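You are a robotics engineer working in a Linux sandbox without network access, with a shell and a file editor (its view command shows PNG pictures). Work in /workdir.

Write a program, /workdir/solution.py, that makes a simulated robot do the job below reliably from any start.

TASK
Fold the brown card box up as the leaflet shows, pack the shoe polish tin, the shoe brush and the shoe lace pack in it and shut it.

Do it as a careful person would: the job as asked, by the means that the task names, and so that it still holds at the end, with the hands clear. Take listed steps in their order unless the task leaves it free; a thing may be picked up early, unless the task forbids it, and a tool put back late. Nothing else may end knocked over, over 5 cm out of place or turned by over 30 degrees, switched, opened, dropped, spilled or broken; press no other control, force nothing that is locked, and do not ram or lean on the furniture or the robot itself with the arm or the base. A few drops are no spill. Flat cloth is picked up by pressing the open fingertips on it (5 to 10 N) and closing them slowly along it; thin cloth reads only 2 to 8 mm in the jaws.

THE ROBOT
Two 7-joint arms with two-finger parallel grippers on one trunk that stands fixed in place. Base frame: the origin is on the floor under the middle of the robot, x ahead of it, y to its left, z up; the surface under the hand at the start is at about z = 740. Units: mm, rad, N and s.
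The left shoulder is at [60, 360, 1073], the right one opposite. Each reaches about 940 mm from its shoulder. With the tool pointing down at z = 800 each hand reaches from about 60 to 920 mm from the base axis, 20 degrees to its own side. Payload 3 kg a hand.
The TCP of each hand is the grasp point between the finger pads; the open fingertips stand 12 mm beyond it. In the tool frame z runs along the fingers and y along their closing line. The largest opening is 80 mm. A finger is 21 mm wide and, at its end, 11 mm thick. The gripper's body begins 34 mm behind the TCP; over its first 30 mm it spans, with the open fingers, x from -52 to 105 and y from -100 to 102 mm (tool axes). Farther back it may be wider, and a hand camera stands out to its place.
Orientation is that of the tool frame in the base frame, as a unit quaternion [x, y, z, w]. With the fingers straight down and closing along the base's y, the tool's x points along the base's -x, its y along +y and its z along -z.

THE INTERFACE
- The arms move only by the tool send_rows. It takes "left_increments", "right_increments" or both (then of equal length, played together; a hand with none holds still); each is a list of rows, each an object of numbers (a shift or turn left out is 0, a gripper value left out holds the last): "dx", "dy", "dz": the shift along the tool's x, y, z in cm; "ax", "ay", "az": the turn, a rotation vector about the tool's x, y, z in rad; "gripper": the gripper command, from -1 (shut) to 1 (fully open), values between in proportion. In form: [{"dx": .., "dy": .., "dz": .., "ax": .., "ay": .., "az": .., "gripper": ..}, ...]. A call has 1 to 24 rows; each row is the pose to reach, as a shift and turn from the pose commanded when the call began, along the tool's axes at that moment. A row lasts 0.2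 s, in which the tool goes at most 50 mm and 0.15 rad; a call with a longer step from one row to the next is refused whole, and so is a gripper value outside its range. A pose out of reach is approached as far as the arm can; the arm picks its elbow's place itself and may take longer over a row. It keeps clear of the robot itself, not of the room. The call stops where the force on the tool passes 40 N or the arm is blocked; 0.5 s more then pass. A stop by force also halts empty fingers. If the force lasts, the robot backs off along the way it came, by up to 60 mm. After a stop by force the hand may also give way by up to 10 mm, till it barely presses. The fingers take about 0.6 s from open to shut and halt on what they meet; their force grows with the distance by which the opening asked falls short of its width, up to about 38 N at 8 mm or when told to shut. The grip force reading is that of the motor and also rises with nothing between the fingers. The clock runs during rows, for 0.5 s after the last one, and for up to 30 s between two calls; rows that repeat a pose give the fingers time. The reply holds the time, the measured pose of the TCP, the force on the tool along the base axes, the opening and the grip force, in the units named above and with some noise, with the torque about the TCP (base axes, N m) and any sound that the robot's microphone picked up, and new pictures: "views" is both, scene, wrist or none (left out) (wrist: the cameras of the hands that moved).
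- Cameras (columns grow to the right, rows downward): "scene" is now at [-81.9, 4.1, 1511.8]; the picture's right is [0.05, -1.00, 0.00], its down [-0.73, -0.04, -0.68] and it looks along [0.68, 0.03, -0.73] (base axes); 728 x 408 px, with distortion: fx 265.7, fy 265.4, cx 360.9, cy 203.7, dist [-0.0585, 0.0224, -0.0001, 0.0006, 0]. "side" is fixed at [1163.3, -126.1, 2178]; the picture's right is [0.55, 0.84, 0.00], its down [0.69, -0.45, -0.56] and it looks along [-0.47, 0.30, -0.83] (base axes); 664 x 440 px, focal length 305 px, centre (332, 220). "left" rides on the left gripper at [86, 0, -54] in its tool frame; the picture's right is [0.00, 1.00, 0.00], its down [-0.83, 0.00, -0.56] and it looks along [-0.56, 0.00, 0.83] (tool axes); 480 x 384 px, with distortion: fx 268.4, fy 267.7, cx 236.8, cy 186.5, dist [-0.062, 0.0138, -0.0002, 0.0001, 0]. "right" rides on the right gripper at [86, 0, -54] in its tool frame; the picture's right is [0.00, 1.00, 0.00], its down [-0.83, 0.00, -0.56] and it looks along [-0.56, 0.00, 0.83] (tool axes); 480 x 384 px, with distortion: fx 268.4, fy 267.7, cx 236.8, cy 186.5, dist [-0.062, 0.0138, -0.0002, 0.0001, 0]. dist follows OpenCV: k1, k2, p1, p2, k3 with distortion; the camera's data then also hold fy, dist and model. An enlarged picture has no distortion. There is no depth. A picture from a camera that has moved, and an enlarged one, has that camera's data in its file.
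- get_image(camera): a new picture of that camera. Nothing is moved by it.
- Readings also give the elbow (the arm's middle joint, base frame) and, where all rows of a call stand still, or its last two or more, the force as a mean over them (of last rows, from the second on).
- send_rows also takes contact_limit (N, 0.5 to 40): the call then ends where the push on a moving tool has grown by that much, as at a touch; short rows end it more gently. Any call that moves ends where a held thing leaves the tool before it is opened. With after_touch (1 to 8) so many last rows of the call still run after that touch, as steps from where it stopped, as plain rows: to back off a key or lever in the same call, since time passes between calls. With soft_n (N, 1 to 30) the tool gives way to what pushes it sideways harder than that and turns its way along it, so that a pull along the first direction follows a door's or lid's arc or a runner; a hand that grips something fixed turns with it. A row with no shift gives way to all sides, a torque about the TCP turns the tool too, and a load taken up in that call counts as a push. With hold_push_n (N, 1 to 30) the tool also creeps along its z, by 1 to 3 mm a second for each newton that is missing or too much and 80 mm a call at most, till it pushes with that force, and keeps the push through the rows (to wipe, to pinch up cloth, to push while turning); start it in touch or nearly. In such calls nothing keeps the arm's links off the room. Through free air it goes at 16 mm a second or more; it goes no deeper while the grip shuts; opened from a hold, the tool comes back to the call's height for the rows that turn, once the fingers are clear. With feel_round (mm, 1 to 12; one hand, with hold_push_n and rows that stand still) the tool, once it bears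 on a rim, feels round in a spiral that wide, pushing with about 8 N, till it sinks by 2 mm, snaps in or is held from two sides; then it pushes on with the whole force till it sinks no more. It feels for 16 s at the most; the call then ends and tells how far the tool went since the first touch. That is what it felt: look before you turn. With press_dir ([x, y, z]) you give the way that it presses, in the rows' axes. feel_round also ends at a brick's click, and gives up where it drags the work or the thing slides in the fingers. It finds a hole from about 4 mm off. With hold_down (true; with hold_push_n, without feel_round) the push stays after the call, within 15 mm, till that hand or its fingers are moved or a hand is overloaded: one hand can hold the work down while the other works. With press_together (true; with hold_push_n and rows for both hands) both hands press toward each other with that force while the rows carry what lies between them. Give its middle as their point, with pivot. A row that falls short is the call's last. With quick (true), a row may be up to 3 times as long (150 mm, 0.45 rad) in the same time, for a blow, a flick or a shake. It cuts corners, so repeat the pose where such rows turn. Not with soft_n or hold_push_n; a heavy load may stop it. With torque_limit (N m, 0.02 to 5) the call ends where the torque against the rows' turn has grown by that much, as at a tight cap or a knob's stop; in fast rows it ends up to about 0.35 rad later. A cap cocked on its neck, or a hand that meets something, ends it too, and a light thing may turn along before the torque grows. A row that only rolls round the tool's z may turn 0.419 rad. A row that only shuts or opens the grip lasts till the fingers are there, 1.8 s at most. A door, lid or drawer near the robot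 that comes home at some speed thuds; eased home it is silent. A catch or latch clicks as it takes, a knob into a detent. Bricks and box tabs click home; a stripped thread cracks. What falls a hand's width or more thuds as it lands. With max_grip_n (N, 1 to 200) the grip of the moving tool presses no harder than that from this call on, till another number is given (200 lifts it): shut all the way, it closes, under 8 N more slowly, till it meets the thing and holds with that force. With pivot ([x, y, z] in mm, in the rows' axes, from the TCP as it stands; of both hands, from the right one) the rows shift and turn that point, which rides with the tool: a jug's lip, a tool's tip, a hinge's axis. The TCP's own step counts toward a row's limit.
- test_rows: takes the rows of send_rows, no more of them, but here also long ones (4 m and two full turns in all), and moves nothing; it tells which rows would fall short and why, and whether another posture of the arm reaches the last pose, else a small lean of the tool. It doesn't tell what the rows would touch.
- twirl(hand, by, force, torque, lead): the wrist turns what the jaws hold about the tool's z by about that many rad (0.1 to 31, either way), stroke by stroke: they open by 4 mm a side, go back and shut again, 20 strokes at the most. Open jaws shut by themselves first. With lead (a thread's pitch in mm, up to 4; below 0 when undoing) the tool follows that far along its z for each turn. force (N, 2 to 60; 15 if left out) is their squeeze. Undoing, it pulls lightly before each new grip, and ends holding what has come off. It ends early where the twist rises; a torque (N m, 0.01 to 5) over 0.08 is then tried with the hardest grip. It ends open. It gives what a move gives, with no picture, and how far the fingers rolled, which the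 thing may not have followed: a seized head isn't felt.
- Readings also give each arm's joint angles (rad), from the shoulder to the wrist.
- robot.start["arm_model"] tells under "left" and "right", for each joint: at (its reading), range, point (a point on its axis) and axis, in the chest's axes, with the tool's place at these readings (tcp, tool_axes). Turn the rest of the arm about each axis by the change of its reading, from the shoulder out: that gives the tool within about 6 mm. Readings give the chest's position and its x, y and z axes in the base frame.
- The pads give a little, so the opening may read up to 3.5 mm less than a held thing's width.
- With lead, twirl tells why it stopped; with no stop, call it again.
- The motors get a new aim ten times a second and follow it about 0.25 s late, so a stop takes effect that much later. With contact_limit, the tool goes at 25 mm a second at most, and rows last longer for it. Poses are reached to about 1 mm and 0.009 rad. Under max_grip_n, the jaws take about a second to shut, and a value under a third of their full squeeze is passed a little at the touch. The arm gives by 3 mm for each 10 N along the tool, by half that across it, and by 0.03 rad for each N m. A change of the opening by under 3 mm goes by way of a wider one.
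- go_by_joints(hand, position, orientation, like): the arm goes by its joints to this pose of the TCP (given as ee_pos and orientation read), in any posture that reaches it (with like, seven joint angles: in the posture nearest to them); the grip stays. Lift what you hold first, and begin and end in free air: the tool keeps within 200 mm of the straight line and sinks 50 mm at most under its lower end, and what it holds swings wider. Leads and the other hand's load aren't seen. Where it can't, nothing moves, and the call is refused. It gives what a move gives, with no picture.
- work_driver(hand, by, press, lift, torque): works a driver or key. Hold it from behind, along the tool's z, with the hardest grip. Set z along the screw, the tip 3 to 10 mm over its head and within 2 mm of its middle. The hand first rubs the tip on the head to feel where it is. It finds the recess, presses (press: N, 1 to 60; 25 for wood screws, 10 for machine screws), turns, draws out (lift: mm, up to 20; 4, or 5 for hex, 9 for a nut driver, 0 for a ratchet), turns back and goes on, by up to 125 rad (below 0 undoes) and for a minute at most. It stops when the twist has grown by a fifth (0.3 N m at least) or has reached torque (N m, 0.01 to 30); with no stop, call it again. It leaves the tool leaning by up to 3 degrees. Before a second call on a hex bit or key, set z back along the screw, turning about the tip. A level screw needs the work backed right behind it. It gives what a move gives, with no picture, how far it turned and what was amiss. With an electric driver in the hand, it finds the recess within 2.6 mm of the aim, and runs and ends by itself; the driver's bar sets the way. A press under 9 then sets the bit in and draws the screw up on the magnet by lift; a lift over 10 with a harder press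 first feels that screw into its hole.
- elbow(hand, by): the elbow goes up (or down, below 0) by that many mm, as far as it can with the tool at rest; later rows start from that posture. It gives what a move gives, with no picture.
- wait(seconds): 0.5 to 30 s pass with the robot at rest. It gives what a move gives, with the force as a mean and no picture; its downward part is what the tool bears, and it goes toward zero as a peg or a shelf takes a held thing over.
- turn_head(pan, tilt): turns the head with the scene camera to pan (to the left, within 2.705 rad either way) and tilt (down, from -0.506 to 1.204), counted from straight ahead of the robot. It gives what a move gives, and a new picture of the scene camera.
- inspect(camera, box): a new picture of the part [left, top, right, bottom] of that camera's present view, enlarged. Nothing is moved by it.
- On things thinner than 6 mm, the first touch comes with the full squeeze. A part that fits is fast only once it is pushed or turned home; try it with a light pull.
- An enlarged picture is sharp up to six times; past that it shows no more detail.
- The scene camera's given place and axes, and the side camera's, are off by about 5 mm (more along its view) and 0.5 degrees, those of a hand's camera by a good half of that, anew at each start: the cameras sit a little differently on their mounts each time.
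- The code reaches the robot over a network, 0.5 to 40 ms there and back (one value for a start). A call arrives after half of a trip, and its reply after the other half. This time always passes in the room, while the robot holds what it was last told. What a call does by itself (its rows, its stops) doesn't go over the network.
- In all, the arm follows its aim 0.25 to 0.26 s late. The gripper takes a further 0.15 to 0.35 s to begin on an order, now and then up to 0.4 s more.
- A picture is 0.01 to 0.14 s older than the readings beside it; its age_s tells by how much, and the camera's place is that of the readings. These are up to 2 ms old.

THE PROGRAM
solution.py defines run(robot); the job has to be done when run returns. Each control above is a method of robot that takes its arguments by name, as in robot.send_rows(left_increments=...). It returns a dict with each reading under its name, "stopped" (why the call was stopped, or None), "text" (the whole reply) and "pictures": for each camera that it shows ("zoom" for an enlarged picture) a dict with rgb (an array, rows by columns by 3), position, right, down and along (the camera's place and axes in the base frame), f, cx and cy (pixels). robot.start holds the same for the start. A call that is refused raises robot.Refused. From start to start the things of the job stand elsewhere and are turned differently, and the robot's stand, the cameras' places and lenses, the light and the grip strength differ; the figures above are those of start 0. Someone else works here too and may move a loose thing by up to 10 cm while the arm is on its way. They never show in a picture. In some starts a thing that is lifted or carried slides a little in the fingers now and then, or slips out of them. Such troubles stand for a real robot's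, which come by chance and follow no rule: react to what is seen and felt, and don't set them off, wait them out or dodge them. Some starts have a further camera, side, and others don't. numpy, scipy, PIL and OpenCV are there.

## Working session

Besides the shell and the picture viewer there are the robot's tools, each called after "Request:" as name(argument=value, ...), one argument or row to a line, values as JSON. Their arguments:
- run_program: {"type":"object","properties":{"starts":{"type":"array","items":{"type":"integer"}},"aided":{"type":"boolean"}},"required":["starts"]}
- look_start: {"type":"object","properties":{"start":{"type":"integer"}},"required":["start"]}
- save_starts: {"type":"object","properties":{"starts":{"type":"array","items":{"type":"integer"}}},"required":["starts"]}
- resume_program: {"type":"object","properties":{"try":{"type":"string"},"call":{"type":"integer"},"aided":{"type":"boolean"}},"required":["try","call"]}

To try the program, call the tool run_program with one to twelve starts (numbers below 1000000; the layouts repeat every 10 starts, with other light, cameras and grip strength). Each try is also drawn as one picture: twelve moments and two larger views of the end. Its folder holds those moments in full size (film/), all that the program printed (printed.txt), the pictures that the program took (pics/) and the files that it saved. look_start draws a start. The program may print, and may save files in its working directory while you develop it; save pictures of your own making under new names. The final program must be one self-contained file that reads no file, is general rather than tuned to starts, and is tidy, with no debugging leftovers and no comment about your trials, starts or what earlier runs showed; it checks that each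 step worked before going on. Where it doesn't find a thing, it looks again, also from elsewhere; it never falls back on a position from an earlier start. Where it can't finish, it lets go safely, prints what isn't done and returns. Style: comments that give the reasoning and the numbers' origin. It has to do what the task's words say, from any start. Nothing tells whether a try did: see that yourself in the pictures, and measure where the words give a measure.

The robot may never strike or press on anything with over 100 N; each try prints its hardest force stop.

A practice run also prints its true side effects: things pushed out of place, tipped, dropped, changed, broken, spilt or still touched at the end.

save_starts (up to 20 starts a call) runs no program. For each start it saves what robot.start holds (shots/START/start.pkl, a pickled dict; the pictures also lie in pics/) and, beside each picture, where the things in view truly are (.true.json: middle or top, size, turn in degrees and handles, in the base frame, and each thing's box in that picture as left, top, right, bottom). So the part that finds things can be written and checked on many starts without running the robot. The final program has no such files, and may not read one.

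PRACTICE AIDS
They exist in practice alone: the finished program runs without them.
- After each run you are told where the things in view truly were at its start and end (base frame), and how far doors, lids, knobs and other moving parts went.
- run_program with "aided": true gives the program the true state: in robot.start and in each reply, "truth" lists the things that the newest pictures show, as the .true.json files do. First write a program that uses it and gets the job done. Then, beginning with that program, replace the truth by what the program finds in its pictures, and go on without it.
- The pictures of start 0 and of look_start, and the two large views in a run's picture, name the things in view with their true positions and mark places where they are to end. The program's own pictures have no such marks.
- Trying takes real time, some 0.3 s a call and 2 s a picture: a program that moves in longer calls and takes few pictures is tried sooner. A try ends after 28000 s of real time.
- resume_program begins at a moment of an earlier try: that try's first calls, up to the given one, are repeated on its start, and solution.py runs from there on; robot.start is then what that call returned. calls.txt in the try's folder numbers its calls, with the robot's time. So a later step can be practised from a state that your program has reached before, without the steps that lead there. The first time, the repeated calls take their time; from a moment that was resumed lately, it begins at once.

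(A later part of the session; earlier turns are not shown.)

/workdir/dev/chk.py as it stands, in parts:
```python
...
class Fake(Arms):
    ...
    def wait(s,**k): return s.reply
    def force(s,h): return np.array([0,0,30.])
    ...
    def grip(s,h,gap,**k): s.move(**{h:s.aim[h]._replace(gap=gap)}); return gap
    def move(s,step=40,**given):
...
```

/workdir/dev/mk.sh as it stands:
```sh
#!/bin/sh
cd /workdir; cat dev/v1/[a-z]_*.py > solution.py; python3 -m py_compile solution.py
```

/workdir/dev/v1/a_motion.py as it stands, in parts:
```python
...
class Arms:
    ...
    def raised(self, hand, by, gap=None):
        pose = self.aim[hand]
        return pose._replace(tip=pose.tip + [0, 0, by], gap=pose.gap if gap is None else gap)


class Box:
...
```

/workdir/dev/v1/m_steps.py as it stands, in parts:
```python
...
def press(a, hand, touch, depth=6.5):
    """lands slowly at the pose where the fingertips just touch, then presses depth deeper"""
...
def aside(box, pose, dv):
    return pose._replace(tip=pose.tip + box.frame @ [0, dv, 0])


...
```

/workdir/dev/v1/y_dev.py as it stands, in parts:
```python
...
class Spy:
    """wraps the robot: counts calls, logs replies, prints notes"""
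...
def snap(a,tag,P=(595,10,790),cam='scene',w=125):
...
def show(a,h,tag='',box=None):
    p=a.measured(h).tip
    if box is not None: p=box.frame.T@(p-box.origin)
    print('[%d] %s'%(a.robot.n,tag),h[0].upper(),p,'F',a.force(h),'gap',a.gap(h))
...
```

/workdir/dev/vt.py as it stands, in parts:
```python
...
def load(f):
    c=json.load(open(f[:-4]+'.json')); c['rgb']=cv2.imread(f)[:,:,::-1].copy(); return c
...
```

View /tmp/m.png

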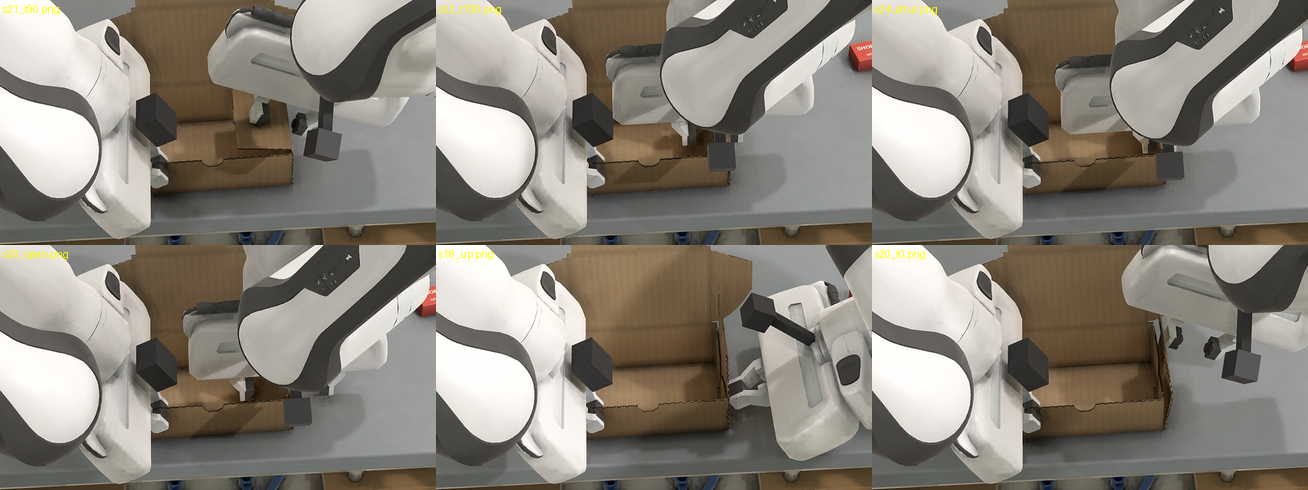

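Request:
resume_program(
  try="032_start9",
  call=153,
  aided=true,
)

```text
start 9: the program ran to its end; ended at 259 s after 16 calls; force stops 0; side effects: care box front is still touched; care box right side is still touched; care box right roll is still touched; care box right inner is still touched; picture: runs/033_start9/film.png
truly, at the start (base frame, mm): brown card box middle [613.0, -2.0, 741.0], turned -90.0 degrees; shoe polish tin middle [624.0, 334.0, 749.0], turned -86.0 degrees; brown card box inside top [617.0, -2.0, 742.0], turned -90.0 degrees; shoe brush middle [615.0, -334.0, 751.0], turned -88.0 degrees; shoe lace pack middle [728.0, -262.0, 749.0], turned -78.0 degrees; brown card box right front ear middle [541.0, -101.0, 741.0], turned to -0.0 degrees (shut 90.0, open 0.0); brown card box right inner wall middle [614.0, -165.0, 741.0], turned to -0.0 degrees (shut 90.0, open 0.0); brown card box right wall top middle [614.0, -137.0, 741.0], turned to -0.0 degrees (shut 90.0, open 0.0); brown card box left inner wall middle [613.0, 161.0, 741.0], turned to -0.0 degrees (shut 90.0, open 0.0); brown card box right outer wall middle [613.0, -109.0, 741.0], turned to -0.0 degrees (shut 90.0, open 0.0); brown card box left wall top middle [613.0, 134.0, 741.0], turned to -0.0 degrees (shut 90.0, open 0.0); brown card box left outer wall middle [613.0, 105.0, 741.0], turned to -0.0 degrees (shut 90.0, open 0.0); brown card box left front ear middle [540.0, 97.0, 741.0], turned to -0.0 degrees (shut 90.0, open 0.0); brown card box left back ear middle [686.0, 98.0, 741.0], turned to 0.0 degrees (shut 90.0, open 0.0); brown card box front wall middle [539.0, -2.0, 741.0], turned to 0.0 degrees (shut 90.0, open 0.0); brown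 card box right back ear middle [686.0, -101.0, 741.0], turned to 0.0 degrees (shut 90.0, open 0.0)
truly, at the end (base frame, mm): brown card box middle [595.0, 10.0, 741.0], turned -88.0 degrees; shoe polish tin middle [624.0, 334.0, 749.0], turned -86.0 degrees; brown card box inside top [599.0, 11.0, 742.0], turned -88.0 degrees; shoe brush middle [615.0, -334.0, 751.0], turned -88.0 degrees; shoe lace pack middle [728.0, -262.0, 749.0], turned -78.0 degrees; brown card box right outer wall middle [597.0, -70.0, 767.0], turned to 90.3 degrees (shut 90.0, open 0.0); brown card box right inner wall middle [597.0, -64.0, 769.0], turned to 103.2 degrees (shut 90.0, open 0.0); brown card box right front ear middle [567.0, -69.0, 767.0], turned to 90.7 degrees (shut 90.0, open 0.0); brown card box right wall top middle [597.0, -68.0, 794.0], turned to 73.4 degrees (shut 90.0, open 0.0); brown card box left front ear middle [563.0, 88.0, 767.0], turned to 89.7 degrees (shut 90.0, open 0.0); brown card box right back ear middle [628.0, -67.0, 768.0], turned to 91.5 degrees (shut 90.0, open 0.0); brown card box front wall middle [544.0, 9.0, 767.0], turned to 85.5 degrees (shut 90.0, open 0.0); brown card box left outer wall middle [591.0, 117.0, 742.0], turned to 0.8 degrees (shut 90.0, open 0.0); brown card box left back ear middle [624.0, 93.0, 768.0], turned to 80.9 degrees (shut 90.0, open 0.0); brown card box back wall middle [647.0, 12.0, 767.0], turned to 81.4 degrees (shut 90.0, open 0.0); brown card box right lid wing middle [660.0, -80.0, 841.0], turned to 2.4 degrees (shut 90.0, open 0.0)
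truly, parts that move: brown card box right front ear turns from 90 (shut) to 0 (open) degrees: -0 at the start, -1.2 to 161.2 on the way, 90.7 at the end; brown card box right inner wall turns from 90 (shut) to 0 (open) degrees: -0 at the start, -0 to 121.4 on the way, 103.2 at the end; brown card box right wall top turns from 90 (shut) to 0 (open) degrees: -0 at the start, -0.2 to 73.8 on the way, 73.4 at the end; brown card box left inner wall turns from 90 (shut) to 0 (open) degrees: -0 at the start, -0 to 0.3 on the way, 0.3 at the end; brown card box right outer wall turns from 90 (shut) to 0 (open) degrees: -0 at the start, -1.7 to 91.4 on the way, 90.3 at the end; brown card box left wall top turns from 90 (shut) to 0 (open) degrees: -0 at the start, -0.2 to 0.5 on the way, 0.5 at the end; brown card box left outer wall turns from 90 (shut) to 0 (open) degrees: -0 at the start, -1.9 to 7.5 on the way, 0.8 at the end; brown card box left front ear turns from 90 (shut) to 0 (open) degrees: -0 at the start, -1.2 to 159 on the way, 89.7 at the end
[154] g9 R [ -4.8 -77.9  10.2] F [-0.3  0.   1.5] gap 7.3
[156] g9 box[595, 10, 741] y2 t0 RWt=57 RbE=90 RfE=90 RiW=120 RoW=90 bW=79 fW=86
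[157] down R [ -5.4 -77.3   7.7] F [-2.4 -2.6 14.7] gap 9.8
[158] d box[594, 10, 741] y2 t0 RWt=63 RbE=91 RfE=91 RiW=113 RoW=90 bW=79 fW=86
[159] down R [ -5.1 -77.1   7. ] F [-0.9 -1.6 17.3] gap 9.8
[160] d box[594, 10, 741] y2 t0 RWt=68 RbE=91 RfE=91 RiW=108 RoW=90 bW=80 fW=86
[161] down R [ -4.9 -76.9   6.6] F [-2.7 -2.6 22.9] gap 9.7
[162] d box[594, 10, 741] y2 t0 RWt=72 RbE=91 RfE=91 RiW=105 RoW=90 bW=80 fW=86
[163] down R [ -4.9 -76.7   6.5] F [-4.  -2.9 27.2] gap 9.7
[164] d box[594, 10, 741] y2 t0 RWt=74 RbE=91 RfE=91 RiW=102 RoW=90 bW=81 fW=86
[165] down R [ -4.9 -76.7   6.3] F [-5.6 -3.  31.4] gap 9.7
[166] d box[594, 10, 741] y2 t0 RWt=74 RbE=92 RfE=91 RiW=103 RoW=90 bW=81 fW=86
[167] waited R [ -4.7 -76.7   6.3] F [-5.5 -3.  31.4] gap 9.4
[168] w box[595, 10, 741] y2 t0 RWt=73 RbE=92 RfE=91 RiW=103 RoW=90 bW=81 fW=86
[169] peek box[595, 10, 741] y2 t0 RWt=73 RbE=92 RfE=91 RiW=103 RoW=90 bW=81 fW=86
```

```bash
cd /workdir; cat > dev/v1/z_run.py <<'E'

def run(robot):
    a=Arms(Spy(robot,163))
    a.aim['right']=a.aim['right']._replace(gap=9); a.aim['left']=a.aim['left']._replace(gap=0)
    a.robot.only=['RWt','RiW','RoW','bW','fW','RbE','RfE']
    box=Box([594,10,740],1)
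    a.move(step=1,right=[aside(box,a.aim['right'],-1.5)]*3); show(a,'right','out',box); snap(a,'out')
    a.grip('right',5); show(a,'right','g5',box); snap(a,'g5')
    a.reply=a.robot.wait(seconds=2)
    show(a,'right','waited',box); snap(a,'w')
    a.grip('right',0); show(a,'right','g0',box); snap(a,'g0')
    a.reply=a.robot.wait(seconds=2)
    show(a,'right','waited',box); r=snap(a,'w')
    for t in r['truth']:
        if 'right' in t['name'] or 'back wall' in t['name']: print(t)
E
sh dev/mk.sh
```

```text
(no output)
```

Request:
resume_program(
  try="033_start9",
  call=163,
  aided=true,
)

```text
start 9: the program ran to its end; ended at 264 s after 11 calls; force stops 0; side effects: care box front is still touched; care box right side is still touched; care box right roll is still touched; care box right inner is still touched; picture: runs/034_start9/film.png
truly, at the start (base frame, mm): brown card box middle [613.0, -2.0, 741.0], turned -90.0 degrees; shoe polish tin middle [624.0, 334.0, 749.0], turned -86.0 degrees; brown card box inside top [617.0, -2.0, 742.0], turned -90.0 degrees; shoe brush middle [615.0, -334.0, 751.0], turned -88.0 degrees; shoe lace pack middle [728.0, -262.0, 749.0], turned -78.0 degrees; brown card box right front ear middle [541.0, -101.0, 741.0], turned to -0.0 degrees (shut 90.0, open 0.0); brown card box right inner wall middle [614.0, -165.0, 741.0], turned to -0.0 degrees (shut 90.0, open 0.0); brown card box right wall top middle [614.0, -137.0, 741.0], turned to -0.0 degrees (shut 90.0, open 0.0); brown card box left inner wall middle [613.0, 161.0, 741.0], turned to -0.0 degrees (shut 90.0, open 0.0); brown card box right outer wall middle [613.0, -109.0, 741.0], turned to -0.0 degrees (shut 90.0, open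 0.0); brown card box left wall top middle [613.0, 134.0, 741.0], turned to -0.0 degrees (shut 90.0, open 0.0); brown card box left outer wall middle [613.0, 105.0, 741.0], turned to -0.0 degrees (shut 90.0, open 0.0); brown card box left front ear middle [540.0, 97.0, 741.0], turned to -0.0 degrees (shut 90.0, open 0.0); brown card box left back ear middle [686.0, 98.0, 741.0], turned to 0.0 degrees (shut 90.0, open 0.0); brown card box front wall middle [539.0, -2.0, 741.0], turned to 0.0 degrees (shut 90.0, open 0.0); brown card box right back ear middle [686.0, -101.0, 741.0], turned to 0.0 degrees (shut 90.0, open 0.0)
truly, at the end (base frame, mm): brown card box middle [594.0, 10.0, 741.0], turned -88.0 degrees; shoe polish tin middle [624.0, 334.0, 749.0], turned -86.0 degrees; brown card box inside top [598.0, 10.0, 742.0], turned -88.0 degrees; shoe brush middle [615.0, -334.0, 751.0], turned -88.0 degrees; shoe lace pack middle [728.0, -262.0, 749.0], turned -78.0 degrees; brown card box right outer wall middle [597.0, -71.0, 767.0], turned to 89.8 degrees (shut 90.0, open 0.0); brown card box right inner wall middle [597.0, -65.0, 769.0], turned to 104.1 degrees (shut 90.0, open 0.0); brown card box right front ear middle [567.0, -69.0, 767.0], turned to 89.4 degrees (shut 90.0, open 0.0); brown card box right wall top middle [597.0, -68.0, 794.0], turned to 74.1 degrees (shut 90.0, open 0.0); brown card box left front ear middle [563.0, 88.0, 767.0], turned to 89.7 degrees (shut 90.0, open 0.0); brown card box right back ear middle [628.0, -67.0, 768.0], turned to 90.3 degrees (shut 90.0, open 0.0); brown card box front wall middle [544.0, 9.0, 767.0], turned to 85.6 degrees (shut 90.0, open 0.0); brown card box left outer wall middle [591.0, 117.0, 742.0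], turned to 0.7 degrees (shut 90.0, open 0.0); brown card box left back ear middle [624.0, 93.0, 768.0], turned to 80.9 degrees (shut 90.0, open 0.0); brown card box back wall middle [647.0, 12.0, 767.0], turned to 81.4 degrees (shut 90.0, open 0.0); brown card box left wall top middle [590.0, 146.0, 742.0], turned to 0.5 degrees (shut 90.0, open 0.0)
truly, parts that move: brown card box right front ear turns from 90 (shut) to 0 (open) degrees: -0 at the start, -0 to 90.7 on the way, 89.4 at the end; brown card box right inner wall turns from 90 (shut) to 0 (open) degrees: -0 at the start, -0 to 120.5 on the way, 104.1 at the end; brown card box right wall top turns from 90 (shut) to 0 (open) degrees: -0 at the start, -0 to 74.5 on the way, 74.1 at the end; brown card box left inner wall turns from 90 (shut) to 0 (open) degrees: -0 at the start, -0 to -0 on the way, -0 at the end; brown card box right outer wall turns from 90 (shut) to 0 (open) degrees: -0 at the start, -0 to 90.3 on the way, 89.8 at the end; brown card box left wall top turns from 90 (shut) to 0 (open) degrees: -0 at the start, -0 to 0.5 on the way, 0.5 at the end; brown card box left outer wall turns from 90 (shut) to 0 (open) degrees: -0 at the start, -0 to 0.8 on the way, 0.7 at the end; brown card box left front ear turns from 90 (shut) to 0 (open) degrees: -0 at the start, -0 to 89.7 on the way, 89.7 at the end
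[164] out R [ -4.7 -76.9   6.4] F [-3.5 -0.  26.7] gap 9.8
[166] out box[594, 10, 741] y2 t0 RWt=74 RbE=91 RfE=91 RiW=102 RoW=90 bW=81 fW=86
[167] g5 R [ -5.1 -77.6   6.4] F [-3.5 -0.8 26.6] gap 8.0
[168] g5 box[594, 10, 741] y2 t0 RWt=74 RbE=90 RfE=89 RiW=104 RoW=90 bW=81 fW=86
[169] waited R [ -5.1 -77.6   6.4] F [-3.5 -1.3 26.7] gap 7.8
[170] w box[594, 10, 741] y2 t0 RWt=74 RbE=90 RfE=89 RiW=104 RoW=90 bW=81 fW=86
[171] g0 R [ -5.  -77.6   6.4] F [-3.3 -1.4 26.7] gap 7.5
[172] g0 box[594, 10, 741] y2 t0 RWt=74 RbE=90 RfE=89 RiW=104 RoW=90 bW=81 fW=86
[173] waited R [ -5.  -77.6   6.4] F [-3.2 -1.5 26.8] gap 7.5
[174] w box[594, 10, 741] y2 t0 RWt=74 RbE=90 RfE=89 RiW=104 RoW=90 bW=81 fW=86
{'name': 'brown card box right outer wall', 'centre': [597.0, -71.0, 767.0], 'moves': 'turns', 'axis': [-1.0, -0.03, 0.0], 'pivot': [597.0, -70.0, 741.0], 'now': 89.8, 'shut_open': [90.0, 0.0]}
{'name': 'brown card box right inner wall', 'centre': [597.0, -65.0, 769.0], 'handles': [[597.0, -65.0, 751.0]], 'moves': 'turns', 'axis': [-1.0, -0.03, 0.0], 'pivot': [597.0, -66.0, 794.0], 'now': 104.1, 'shut_open': [90.0, 0.0]}
{'name': 'brown card box right front ear', 'centre': [567.0, -69.0, 767.0], 'handles': [[583.0, -69.0, 764.0]], 'moves': 'turns', 'axis': [-0.08, -0.01, 1.0], 'pivot': [546.0, -70.0, 767.0], 'now': 89.4, 'shut_open': [90.0, 0.0]}
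{'name': 'brown card box right wall top', 'centre': [597.0, -68.0, 794.0], 'moves': 'turns', 'axis': [-1.0, -0.03, 0.0], 'pivot': [597.0, -71.0, 793.0], 'now': 74.1, 'shut_open': [90.0, 0.0]}
{'name': 'brown card box right back ear', 'centre': [628.0, -67.0, 768.0], 'handles': [[612.0, -67.0, 767.0]], 'moves': 'turns', 'axis': [-0.15, 0.0, -0.99], 'pivot': [649.0, -67.0, 767.0], 'now': 90.3, 'shut_open': [90.0, 0.0]}
{'name': 'brown card box back wall', 'centre': [647.0, 12.0, 767.0], 'moves': 'turns', 'axis': [0.03, -1.0, 0.0], 'pivot': [643.0, 12.0, 741.0], 'now': 81.4, 'shut_open': [90.0, 0.0]}
```

```bash
cd /workdir; cat > dev/v1/z_run.py <<'E'

def run(robot):
    a=Arms(Spy(robot,153))
    a.aim['right']=a.aim['right']._replace(gap=4); a.aim['left']=a.aim['left']._replace(gap=0)
    a.robot.only=['RWt','RiW','RoW','bW','fW','RbE','RfE']
    box=Box([594,10,740],1)
    for dz in (3,3,2,2,1):
        a.move(step=1,right=[a.raised('right',-dz)]*5)
        show(a,'right','down %.1f'%a.reply['right_finger_force'],box); snap(a,'d')
        if a.force('right')[2]>31: break
    a.reply=a.robot.wait(seconds=6)
    show(a,'right','waited',box); snap(a,'w')
    a.grip('right',7);show(a,'right','g7',box); snap(a,'w')
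    a.reply=a.robot.wait(seconds=3)
    show(a,'right','waited',box); snap(a,'w')
E
sh dev/mk.sh
```

```text
(no output)
```

Request:
resume_program(
  try="032_start9",
  call=153,
  aided=true,
)

```text
start 9: the program ran to its end; ended at 262 s after 17 calls; force stops 0; side effects: care box front is still touched; care box right side is still touched; care box right roll is still touched; care box right inner is still touched; picture: runs/035_start9/film.png
truly, at the start (base frame, mm): brown card box middle [613.0, -2.0, 741.0], turned -90.0 degrees; shoe polish tin middle [624.0, 334.0, 749.0], turned -86.0 degrees; brown card box inside top [617.0, -2.0, 742.0], turned -90.0 degrees; shoe brush middle [615.0, -334.0, 751.0], turned -88.0 degrees; shoe lace pack middle [728.0, -262.0, 749.0], turned -78.0 degrees; brown card box right front ear middle [541.0, -101.0, 741.0], turned to -0.0 degrees (shut 90.0, open 0.0); brown card box right inner wall middle [614.0, -165.0, 741.0], turned to -0.0 degrees (shut 90.0, open 0.0); brown card box right wall top middle [614.0, -137.0, 741.0], turned to -0.0 degrees (shut 90.0, open 0.0); brown card box left inner wall middle [613.0, 161.0, 741.0], turned to -0.0 degrees (shut 90.0, open 0.0); brown card box right outer wall middle [613.0, -109.0, 741.0], turned to -0.0 degrees (shut 90.0, open 0.0); brown card box left wall top middle [613.0, 134.0, 741.0], turned to -0.0 degrees (shut 90.0, open 0.0); brown card box left outer wall middle [613.0, 105.0, 741.0], turned to -0.0 degrees (shut 90.0, open 0.0); brown card box left front ear middle [540.0, 97.0, 741.0], turned to -0.0 degrees (shut 90.0, open 0.0); brown card box left back ear middle [686.0, 98.0, 741.0], turned to 0.0 degrees (shut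 90.0, open 0.0); brown card box front wall middle [539.0, -2.0, 741.0], turned to 0.0 degrees (shut 90.0, open 0.0); brown card box right back ear middle [686.0, -101.0, 741.0], turned to 0.0 degrees (shut 90.0, open 0.0)
truly, at the end (base frame, mm): brown card box middle [595.0, 10.0, 741.0], turned -88.0 degrees; shoe polish tin middle [624.0, 334.0, 749.0], turned -86.0 degrees; brown card box inside top [599.0, 10.0, 742.0], turned -88.0 degrees; shoe brush middle [615.0, -334.0, 751.0], turned -88.0 degrees; shoe lace pack middle [728.0, -262.0, 749.0], turned -78.0 degrees; brown card box right outer wall middle [597.0, -71.0, 767.0], turned to 89.7 degrees (shut 90.0, open 0.0); brown card box right inner wall middle [597.0, -66.0, 769.0], turned to 100.6 degrees (shut 90.0, open 0.0); brown card box right front ear middle [568.0, -69.0, 767.0], turned to 89.4 degrees (shut 90.0, open 0.0); brown card box right wall top middle [597.0, -68.0, 793.0], turned to 79.1 degrees (shut 90.0, open 0.0); brown card box left front ear middle [563.0, 88.0, 767.0], turned to 89.7 degrees (shut 90.0, open 0.0); brown card box right back ear middle [628.0, -67.0, 768.0], turned to 90.1 degrees (shut 90.0, open 0.0); brown card box front wall middle [544.0, 9.0, 767.0], turned to 85.8 degrees (shut 90.0, open 0.0); brown card box left outer wall middle [591.0, 117.0, 742.0], turned to 0.7 degrees (shut 90.0, open 0.0); brown card box left back ear middle [624.0, 93.0, 768.0], turned to 80.9 degrees (shut 90.0, open 0.0); brown card box back wall middle [647.0, 12.0, 767.0], turned to 82.0 degrees (shut 90.0, open 0.0); brown card box left wall top middle [591.0, 146.0, 742.0], turned to 0.5 degrees (shut 90.0, open 0.0)
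truly, parts that move: brown card box right front ear turns from 90 (shut) to 0 (open) degrees: -0 at the start, -0 to 89.6 on the way, 89.4 at the end; brown card box right inner wall turns from 90 (shut) to 0 (open) degrees: -0 at the start, -0 to 119.2 on the way, 100.6 at the end; brown card box right wall top turns from 90 (shut) to 0 (open) degrees: -0 at the start, -0 to 80.9 on the way, 79.1 at the end; brown card box left inner wall turns from 90 (shut) to 0 (open) degrees: -0 at the start, -0 to -0 on the way, -0 at the end; brown card box right outer wall turns from 90 (shut) to 0 (open) degrees: -0 at the start, -0 to 90.1 on the way, 89.7 at the end; brown card box left wall top turns from 90 (shut) to 0 (open) degrees: -0 at the start, -0 to 0.5 on the way, 0.5 at the end; brown card box left outer wall turns from 90 (shut) to 0 (open) degrees: -0 at the start, -0 to 0.8 on the way, 0.7 at the end; brown card box left front ear turns from 90 (shut) to 0 (open) degrees: -0 at the start, -0 to 89.7 on the way, 89.7 at the end
[154] down 10.1 R [ -5.6 -77.8   9.1] F [-3.7 -4.4 16.4] gap 6.6
[156] d box[594, 10, 741] y2 t0 RWt=61 RbE=90 RfE=90 RiW=118 RoW=90 bW=79 fW=86
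[157] down 9.0 R [ -5.1 -78.    7.9] F [-6.1 -5.3 22.4] gap 6.4
[158] d box[594, 11, 741] y2 t0 RWt=63 RbE=90 RfE=90 RiW=116 RoW=90 bW=79 fW=86
[159] down 8.4 R [ -5.1 -78.    7.3] F [-4.  -5.5 24.1] gap 6.2
[160] d box[595, 11, 741] y2 t0 RWt=65 RbE=90 RfE=90 RiW=115 RoW=90 bW=80 fW=86
[161] down 8.4 R [ -4.6 -77.9   6.7] F [-4.4 -6.  26.5] gap 6.2
[162] d box[595, 11, 741] y2 t0 RWt=68 RbE=90 RfE=90 RiW=112 RoW=90 bW=80 fW=86
[163] down 8.9 R [ -4.5 -77.9   6.6] F [-2.2 -4.6 28.6] gap 6.2
[164] d box[595, 11, 741] y2 t0 RWt=71 RbE=90 RfE=89 RiW=109 RoW=90 bW=80 fW=86
[165] waited R [ -4.2 -77.6   6.3] F [-1.8 -4.1 27.4] gap 6.2
[166] w box[595, 11, 741] y2 t0 RWt=81 RbE=90 RfE=89 RiW=100 RoW=90 bW=82 fW=86
[167] g7 R [ -4.6 -78.1   8.3] F [-0.5 -0.7  1.9] gap 6.8
[168] w box[595, 10, 741] y2 t0 RWt=79 RbE=90 RfE=89 RiW=100 RoW=90 bW=82 fW=86
[169] waited R [ -4.6 -78.1   8.3] F [-0.5 -0.6  2.8] gap 6.8
[170] w box[595, 10, 741] y2 t0 RWt=79 RbE=90 RfE=89 RiW=101 RoW=90 bW=82 fW=86
```

```bash
cd /workdir; python - <<'E'
import pickle
L=pickle.load(open('runs/035_start9/log.pkl','rb'))
for n,name,kw,r in L:
    if n in(165,167): print(n,name,kw,'\n',r['text'][:1500],'\n')
E
cat > dev/v1/z_run.py <<'E'

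def run(robot):
    a=Arms(Spy(robot,166))
    a.aim['right']=a.aim['right']._replace(gap=4); a.aim['left']=a.aim['left']._replace(gap=0)
    a.robot.only=['RWt','RiW','RoW','bW','fW','RbE','RfE']
    box=Box([594,10,740],1)
    for k in range(3):
        a.reply=a.robot.wait(seconds=4)
        show(a,'right','waited',box); snap(a,'w')
    a.grip('right',30);show(a,'right','g30',box); snap(a,'w')
    a.reply=a.robot.wait(seconds=3)
    show(a,'right','waited',box); snap(a,'w')
    a.grip('left',30)
    a.reply=a.robot.wait(seconds=3)
    show(a,'right','waited',box); snap(a,'w')
E
sh dev/mk.sh
```

```text
165 wait {'seconds': 6} 
 time_s: 256.0
left_ee_pos: [540.9, 66.5, 786.1]
left_orientation: [0.681, 0.69, -0.143, 0.198]
left_contact_force: [0.2, 2.1, -1.4]
left_mean force: [0.77, 2.88, 0.21]
left_torque: [0.05, -0.08, 0.14]
left_finger_gap: 1.8
left_finger_force: 24.3
left_joint angles: [-0.353, 0.77, 0.726, 2.295, -0.396, 0.047, -0.99]
left_elbow: [324.0, 400.6, 1256.7]
right_ee_pos: [591.2, -67.8, 758.3]
right_orientation: [-0.014, 1.0, 0.004, 0.0]
right_contact_force: [-3.5, -4.8, 27.7]
right_mean force: [-1.76, -4.08, 27.35]
right_torque: [0.1, 0.23, 0.11]
right_finger_gap: 6.2
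right_finger_force: 8.9
right_joint angles: [0.201, 0.719, 0.288, 1.951, -0.372, 0.518, 0.717]
right_elbow: [317.5, -280.2, 1259.2]
chest position: [-0.4, -0.0, 1073.2]
chest axes: [[1.0, 0.0, 0.0005], [0.0, 1.0, 0.0], [-0.0005, 0.0, 1.0]]
head pan, tilt: [-0.065, 0.782] 

167 send_rows {'right_increments': [{'dx': 0.0, 'dy': 0.0, 'dz': 0.0, 'ax': 0.0, 'ay': 0.0, 'az': 0.0, 'gripper': -0.825}]} 
 time_s: 258.8
left_ee_pos: [541.1, 65.9, 785.7]
left_orientation: [0.682, 0.689, -0.144, 0.197]
left_contact_force: [0.9, 0.4, 0.3]
left_mean force: [0.65, 0.79, 0.11]
left_torque: [0.02, -0.04, 0.08]
left_finger_gap: 1.8
left_finger_force: 24.1
left_joint angles: [-0.353, 0.771, 0.728, 2.293, -0.398, 0.049, -0.991]
left_elbow: [327.2, 397.9, 1256.7]
right_ee_pos: [590.8, -68.3, 760.3]
right_orientation: [-0.015, 1.0, 0.004, 0.0]
right_contact_force: [-1.1, -0.3, 2.3]
right_mean force: [-0.45, -0.71, 1.9]
right_torque: [0.0, 0.04, 0.02]
right_finger_gap: 6.8
right_finger_force: 0.4
right_joint angles: [0.197, 0.712, 0.29, 1.958, -0.368, 0.518, 0.712]
right_elbow: [315.4, -283.4, 1260.8]
right joints allow a turn about the tool's z of: [2.094, -4.712]
chest position: [-0.1, -0.1, 1073.0]
chest axes: [[1.0, 0.0, 0.0001], [0.0, 1.0, 0.0], [-0.0001, 0.0, 1.0]]
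head pan, tilt: [-0.065, 0.782] 
```

Request:
resume_program(
  try="035_start9",
  call=166,
  aided=true,
)

```text
start 9: the program ran to its end; ended at 281 s after 14 calls; force stops 0; side effects: care box right roll is still touched; picture: runs/036_start9/film.png
truly, at the start (base frame, mm): brown card box middle [613.0, -2.0, 741.0], turned -90.0 degrees; shoe polish tin middle [624.0, 334.0, 749.0], turned -86.0 degrees; brown card box inside top [617.0, -2.0, 742.0], turned -90.0 degrees; shoe brush middle [615.0, -334.0, 751.0], turned -88.0 degrees; shoe lace pack middle [728.0, -262.0, 749.0], turned -78.0 degrees; brown card box right front ear middle [541.0, -101.0, 741.0], turned to -0.0 degrees (shut 90.0, open 0.0); brown card box right inner wall middle [614.0, -165.0, 741.0], turned to -0.0 degrees (shut 90.0, open 0.0); brown card box right wall top middle [614.0, -137.0, 741.0], turned to -0.0 degrees (shut 90.0, open 0.0); brown card box left inner wall middle [613.0, 161.0, 741.0], turned to -0.0 degrees (shut 90.0, open 0.0); brown card box right outer wall middle [613.0, -109.0, 741.0], turned to -0.0 degrees (shut 90.0, open 0.0); brown card box left wall top middle [613.0, 134.0, 741.0], turned to -0.0 degrees (shut 90.0, open 0.0); brown card box left outer wall middle [613.0, 105.0, 741.0], turned to -0.0 degrees (shut 90.0, open 0.0); brown card box left front ear middle [540.0, 97.0, 741.0], turned to -0.0 degrees (shut 90.0, open 0.0); brown card box left back ear middle [686.0, 98.0, 741.0], turned to 0.0 degrees (shut 90.0, open 0.0); brown card box front wall middle [539.0, -2.0, 741.0], turned to 0.0 degrees (shut 90.0, open 0.0); brown card box right back ear middle [686.0, -101.0, 741.0], turned to 0.0 degrees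 (shut 90.0, open 0.0)
truly, at the end (base frame, mm): brown card box middle [595.0, 11.0, 741.0], turned -88.0 degrees; shoe polish tin middle [624.0, 334.0, 749.0], turned -86.0 degrees; brown card box inside top [599.0, 11.0, 742.0], turned -88.0 degrees; shoe brush middle [615.0, -334.0, 751.0], turned -88.0 degrees; shoe lace pack middle [728.0, -262.0, 749.0], turned -78.0 degrees; brown card box right outer wall middle [597.0, -70.0, 767.0], turned to 89.4 degrees (shut 90.0, open 0.0); brown card box right inner wall middle [597.0, -65.0, 768.0], turned to 90.0 degrees (shut 90.0, open 0.0); brown card box right front ear middle [568.0, -69.0, 767.0], turned to 89.4 degrees (shut 90.0, open 0.0); brown card box right wall top middle [597.0, -68.0, 793.0], turned to 89.2 degrees (shut 90.0, open 0.0); brown card box left front ear middle [563.0, 88.0, 767.0], turned to 89.7 degrees (shut 90.0, open 0.0); brown card box right back ear middle [628.0, -67.0, 767.0], turned to 89.3 degrees (shut 90.0, open 0.0); brown card box front wall middle [545.0, 9.0, 767.0], turned to 85.9 degrees (shut 90.0, open 0.0); brown card box left outer wall middle [592.0, 117.0, 741.0], turned to 0.6 degrees (shut 90.0, open 0.0); brown card box left back ear middle [623.0, 93.0, 767.0], turned to 80.9 degrees (shut 90.0, open 0.0); brown card box back wall middle [646.0, 12.0, 767.0], turned to 83.5 degrees (shut 90.0, open 0.0); brown card box left wall top middle [591.0, 146.0, 742.0], turned to 0.5 degrees (shut 90.0, open 0.0)
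truly, parts that move: brown card box right front ear turns from 90 (shut) to 0 (open) degrees: -0 at the start, -0 to 89.6 on the way, 89.4 at the end; brown card box right inner wall turns from 90 (shut) to 0 (open) degrees: -0 at the start, -0 to 119.2 on the way, 90 at the end; brown card box right wall top turns from 90 (shut) to 0 (open) degrees: -0 at the start, -0 to 90.6 on the way, 89.2 at the end; brown card box left inner wall turns from 90 (shut) to 0 (open) degrees: -0 at the start, -0 to -0 on the way, -0 at the end; brown card box right outer wall turns from 90 (shut) to 0 (open) degrees: -0 at the start, -0 to 90.1 on the way, 89.4 at the end; brown card box left wall top turns from 90 (shut) to 0 (open) degrees: -0 at the start, -0 to 0.5 on the way, 0.5 at the end; brown card box left outer wall turns from 90 (shut) to 0 (open) degrees: -0 at the start, -0 to 0.8 on the way, 0.6 at the end; brown card box left front ear turns from 90 (shut) to 0 (open) degrees: -0 at the start, -0 to 89.7 on the way, 89.7 at the end
[167] waited R [ -3.9 -77.4   6.4] F [-1.6 -4.2 26.4] gap 6.4
[169] w box[595, 11, 741] y2 t0 RWt=88 RbE=90 RfE=89 RiW=92 RoW=90 bW=83 fW=86
[170] waited R [ -3.8 -77.5   6.4] F [-1.6 -3.8 26.8] gap 6.4
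[171] w box[595, 11, 742] y2 t0 RWt=90 RbE=90 RfE=90 RiW=91 RoW=90 bW=83 fW=86
[172] waited R [ -3.8 -77.4   6.4] F [-1.2 -3.7 26.8] gap 6.4
[173] w box[595, 11, 742] y2 t0 RWt=91 RbE=90 RfE=90 RiW=90 RoW=90 bW=84 fW=86
[174] g30 R [ -4.3 -78.1   7.9] F [-0.3 -0.2  1.1] gap 30.4
[175] w box[595, 11, 741] y2 t0 RWt=89 RbE=89 RfE=90 RiW=90 RoW=90 bW=84 fW=86
[176] waited R [ -4.4 -78.2   7.9] F [-0.2 -0.4  1.7] gap 30.4
[177] w box[595, 10, 741] y2 t0 RWt=89 RbE=89 RfE=90 RiW=90 RoW=90 bW=84 fW=86
[179] waited R [ -4.3 -78.1   7.9] F [-0.3 -0.2  1.7] gap 30.4
[180] w box[595, 11, 741] y2 t0 RWt=89 RbE=89 RfE=89 RiW=90 RoW=89 bW=84 fW=86
```

```bash
cd /workdir
grep -il click runs/03[2-6]*/printed.txt; python - <<'E'
import pickle,json,glob
for r in ('035','036'):
    for n,name,kw,rep in pickle.load(open('/workdir/runs/%s_start9/log.pkl'%r,'rb')):
        if 'click' in rep['text'].lower() or 'sound' in rep['text'].lower(): print(r,n,rep['text'][-300:])
for s in range(10):
    T={}
    for f in glob.glob('/workdir/shots/%d/pics/*.true.json'%s):
        j=json.load(open(f)); j=j if isinstance(j,list) else j.get('things',j)
        for t in j:
            if t['name'].startswith('shoe') or t['name']=='brown card box': T[t['name']]=t
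    if s==0: print(T)
    print(s,[(k[5:10],t['centre'][:2],t['yaw']) for k,t in sorted(T.items())])
E
```

```text
036 167 _finger_gap: 6.4
right_finger_force: 8.8
right_joint angles: [0.204, 0.717, 0.284, 1.951, -0.375, 0.517, 0.721]
right_elbow: [317.9, -281.7, 1258.0]
chest position: [-0.5, 0.0, 1073.0]
chest axes: [[1.0, 0.0, 0.0006], [0.0, 1.0, 0.0], [-0.0006, 0.0, 1.0]]
head pan, tilt: [-0.065, 0.782]
heard: click
{'brown card box': {'name': 'brown card box', 'centre': [659.0, 35.0, 741.0], 'size': [161.0, 97.0, 2.0], 'yaw': -127.0, 'tilt': 0, 'foot_top_z': [740.0, 742.0], 'box': [41, 98, 189, 221]}, 'shoe polish tin': {'name': 'shoe polish tin', 'centre': [605.0, 292.0, 749.0], 'size': [50.0, 50.0, 19.0], 'yaw': -121.0, 'tilt': 0, 'foot_top_z': [740.0, 759.0], 'box': [303, 108, 352, 154]}, 'shoe brush': {'name': 'shoe brush', 'centre': [641.0, -268.0, 751.0], 'size': [80.0, 26.0, 23.0], 'yaw': -54.0, 'tilt': 0, 'foot_top_z': [740.0, 763.0]}, 'shoe lace pack': {'name': 'shoe lace pack', 'centre': [736.0, -251.0, 749.0], 'size': [60.0, 30.0, 18.0], 'yaw': -92.0, 'tilt': 0, 'foot_top_z': [740.0, 758.0]}}
0 [(' card', [659.0, 35.0], -127.0), ('brush', [641.0, -268.0], -54.0), ('lace ', [736.0, -251.0], -92.0), ('polis', [605.0, 292.0], -121.0)]
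1 [(' card', [640.0, 74.0], -71.0), ('brush', [624.0, -272.0], -96.0), ('lace ', [733.0, -318.0], -86.0), ('polis', [625.0, 293.0], -71.0)]
2 [(' card', [638.0, 65.0], -61.0), ('brush', [610.0, -318.0], -91.0), ('lace ', [732.0, -312.0], -77.0), ('polis', [667.0, 319.0], -68.0)]
3 [(' card', [647.0, 76.0], -110.0), ('brush', [657.0, -292.0], -103.0), ('lace ', [726.0, -321.0], -86.0), ('polis', [619.0, 326.0], -111.0)]
4 [(' card', [645.0, 62.0], -66.0), ('brush', [627.0, -278.0], -88.0), ('lace ', [725.0, -288.0], -90.0), ('polis', [640.0, 306.0], -111.0)]
5 [(' card', [631.0, -54.0], -103.0), ('brush', [619.0, -309.0], -75.0), ('lace ', [727.0, -329.0], -82.0), ('polis', [666.0, 297.0], -101.0)]
6 [(' card', [654.0, 24.0], -62.0), ('brush', [640.0, -274.0], -59.0), ('lace ', [740.0, -285.0], -90.0), ('polis', [661.0, 277.0], -99.0)]
7 [(' card', [633.0, -49.0], -105.0), ('brush', [623.0, -312.0], -101.0), ('lace ', [736.0, -328.0], -91.0), ('polis', [669.0, 330.0], -91.0)]
8 [(' card', [655.0, -27.0], -118.0), ('brush', [648.0, -281.0], -78.0), ('lace ', [722.0, -268.0], -69.0), ('polis', [656.0, 278.0], -76.0)]
9 [(' card', [613.0, -2.0], -90.0), ('brush', [615.0, -334.0], -88.0), ('lace ', [728.0, -262.0], -78.0), ('polis', [624.0, 334.0], -86.0)]
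```

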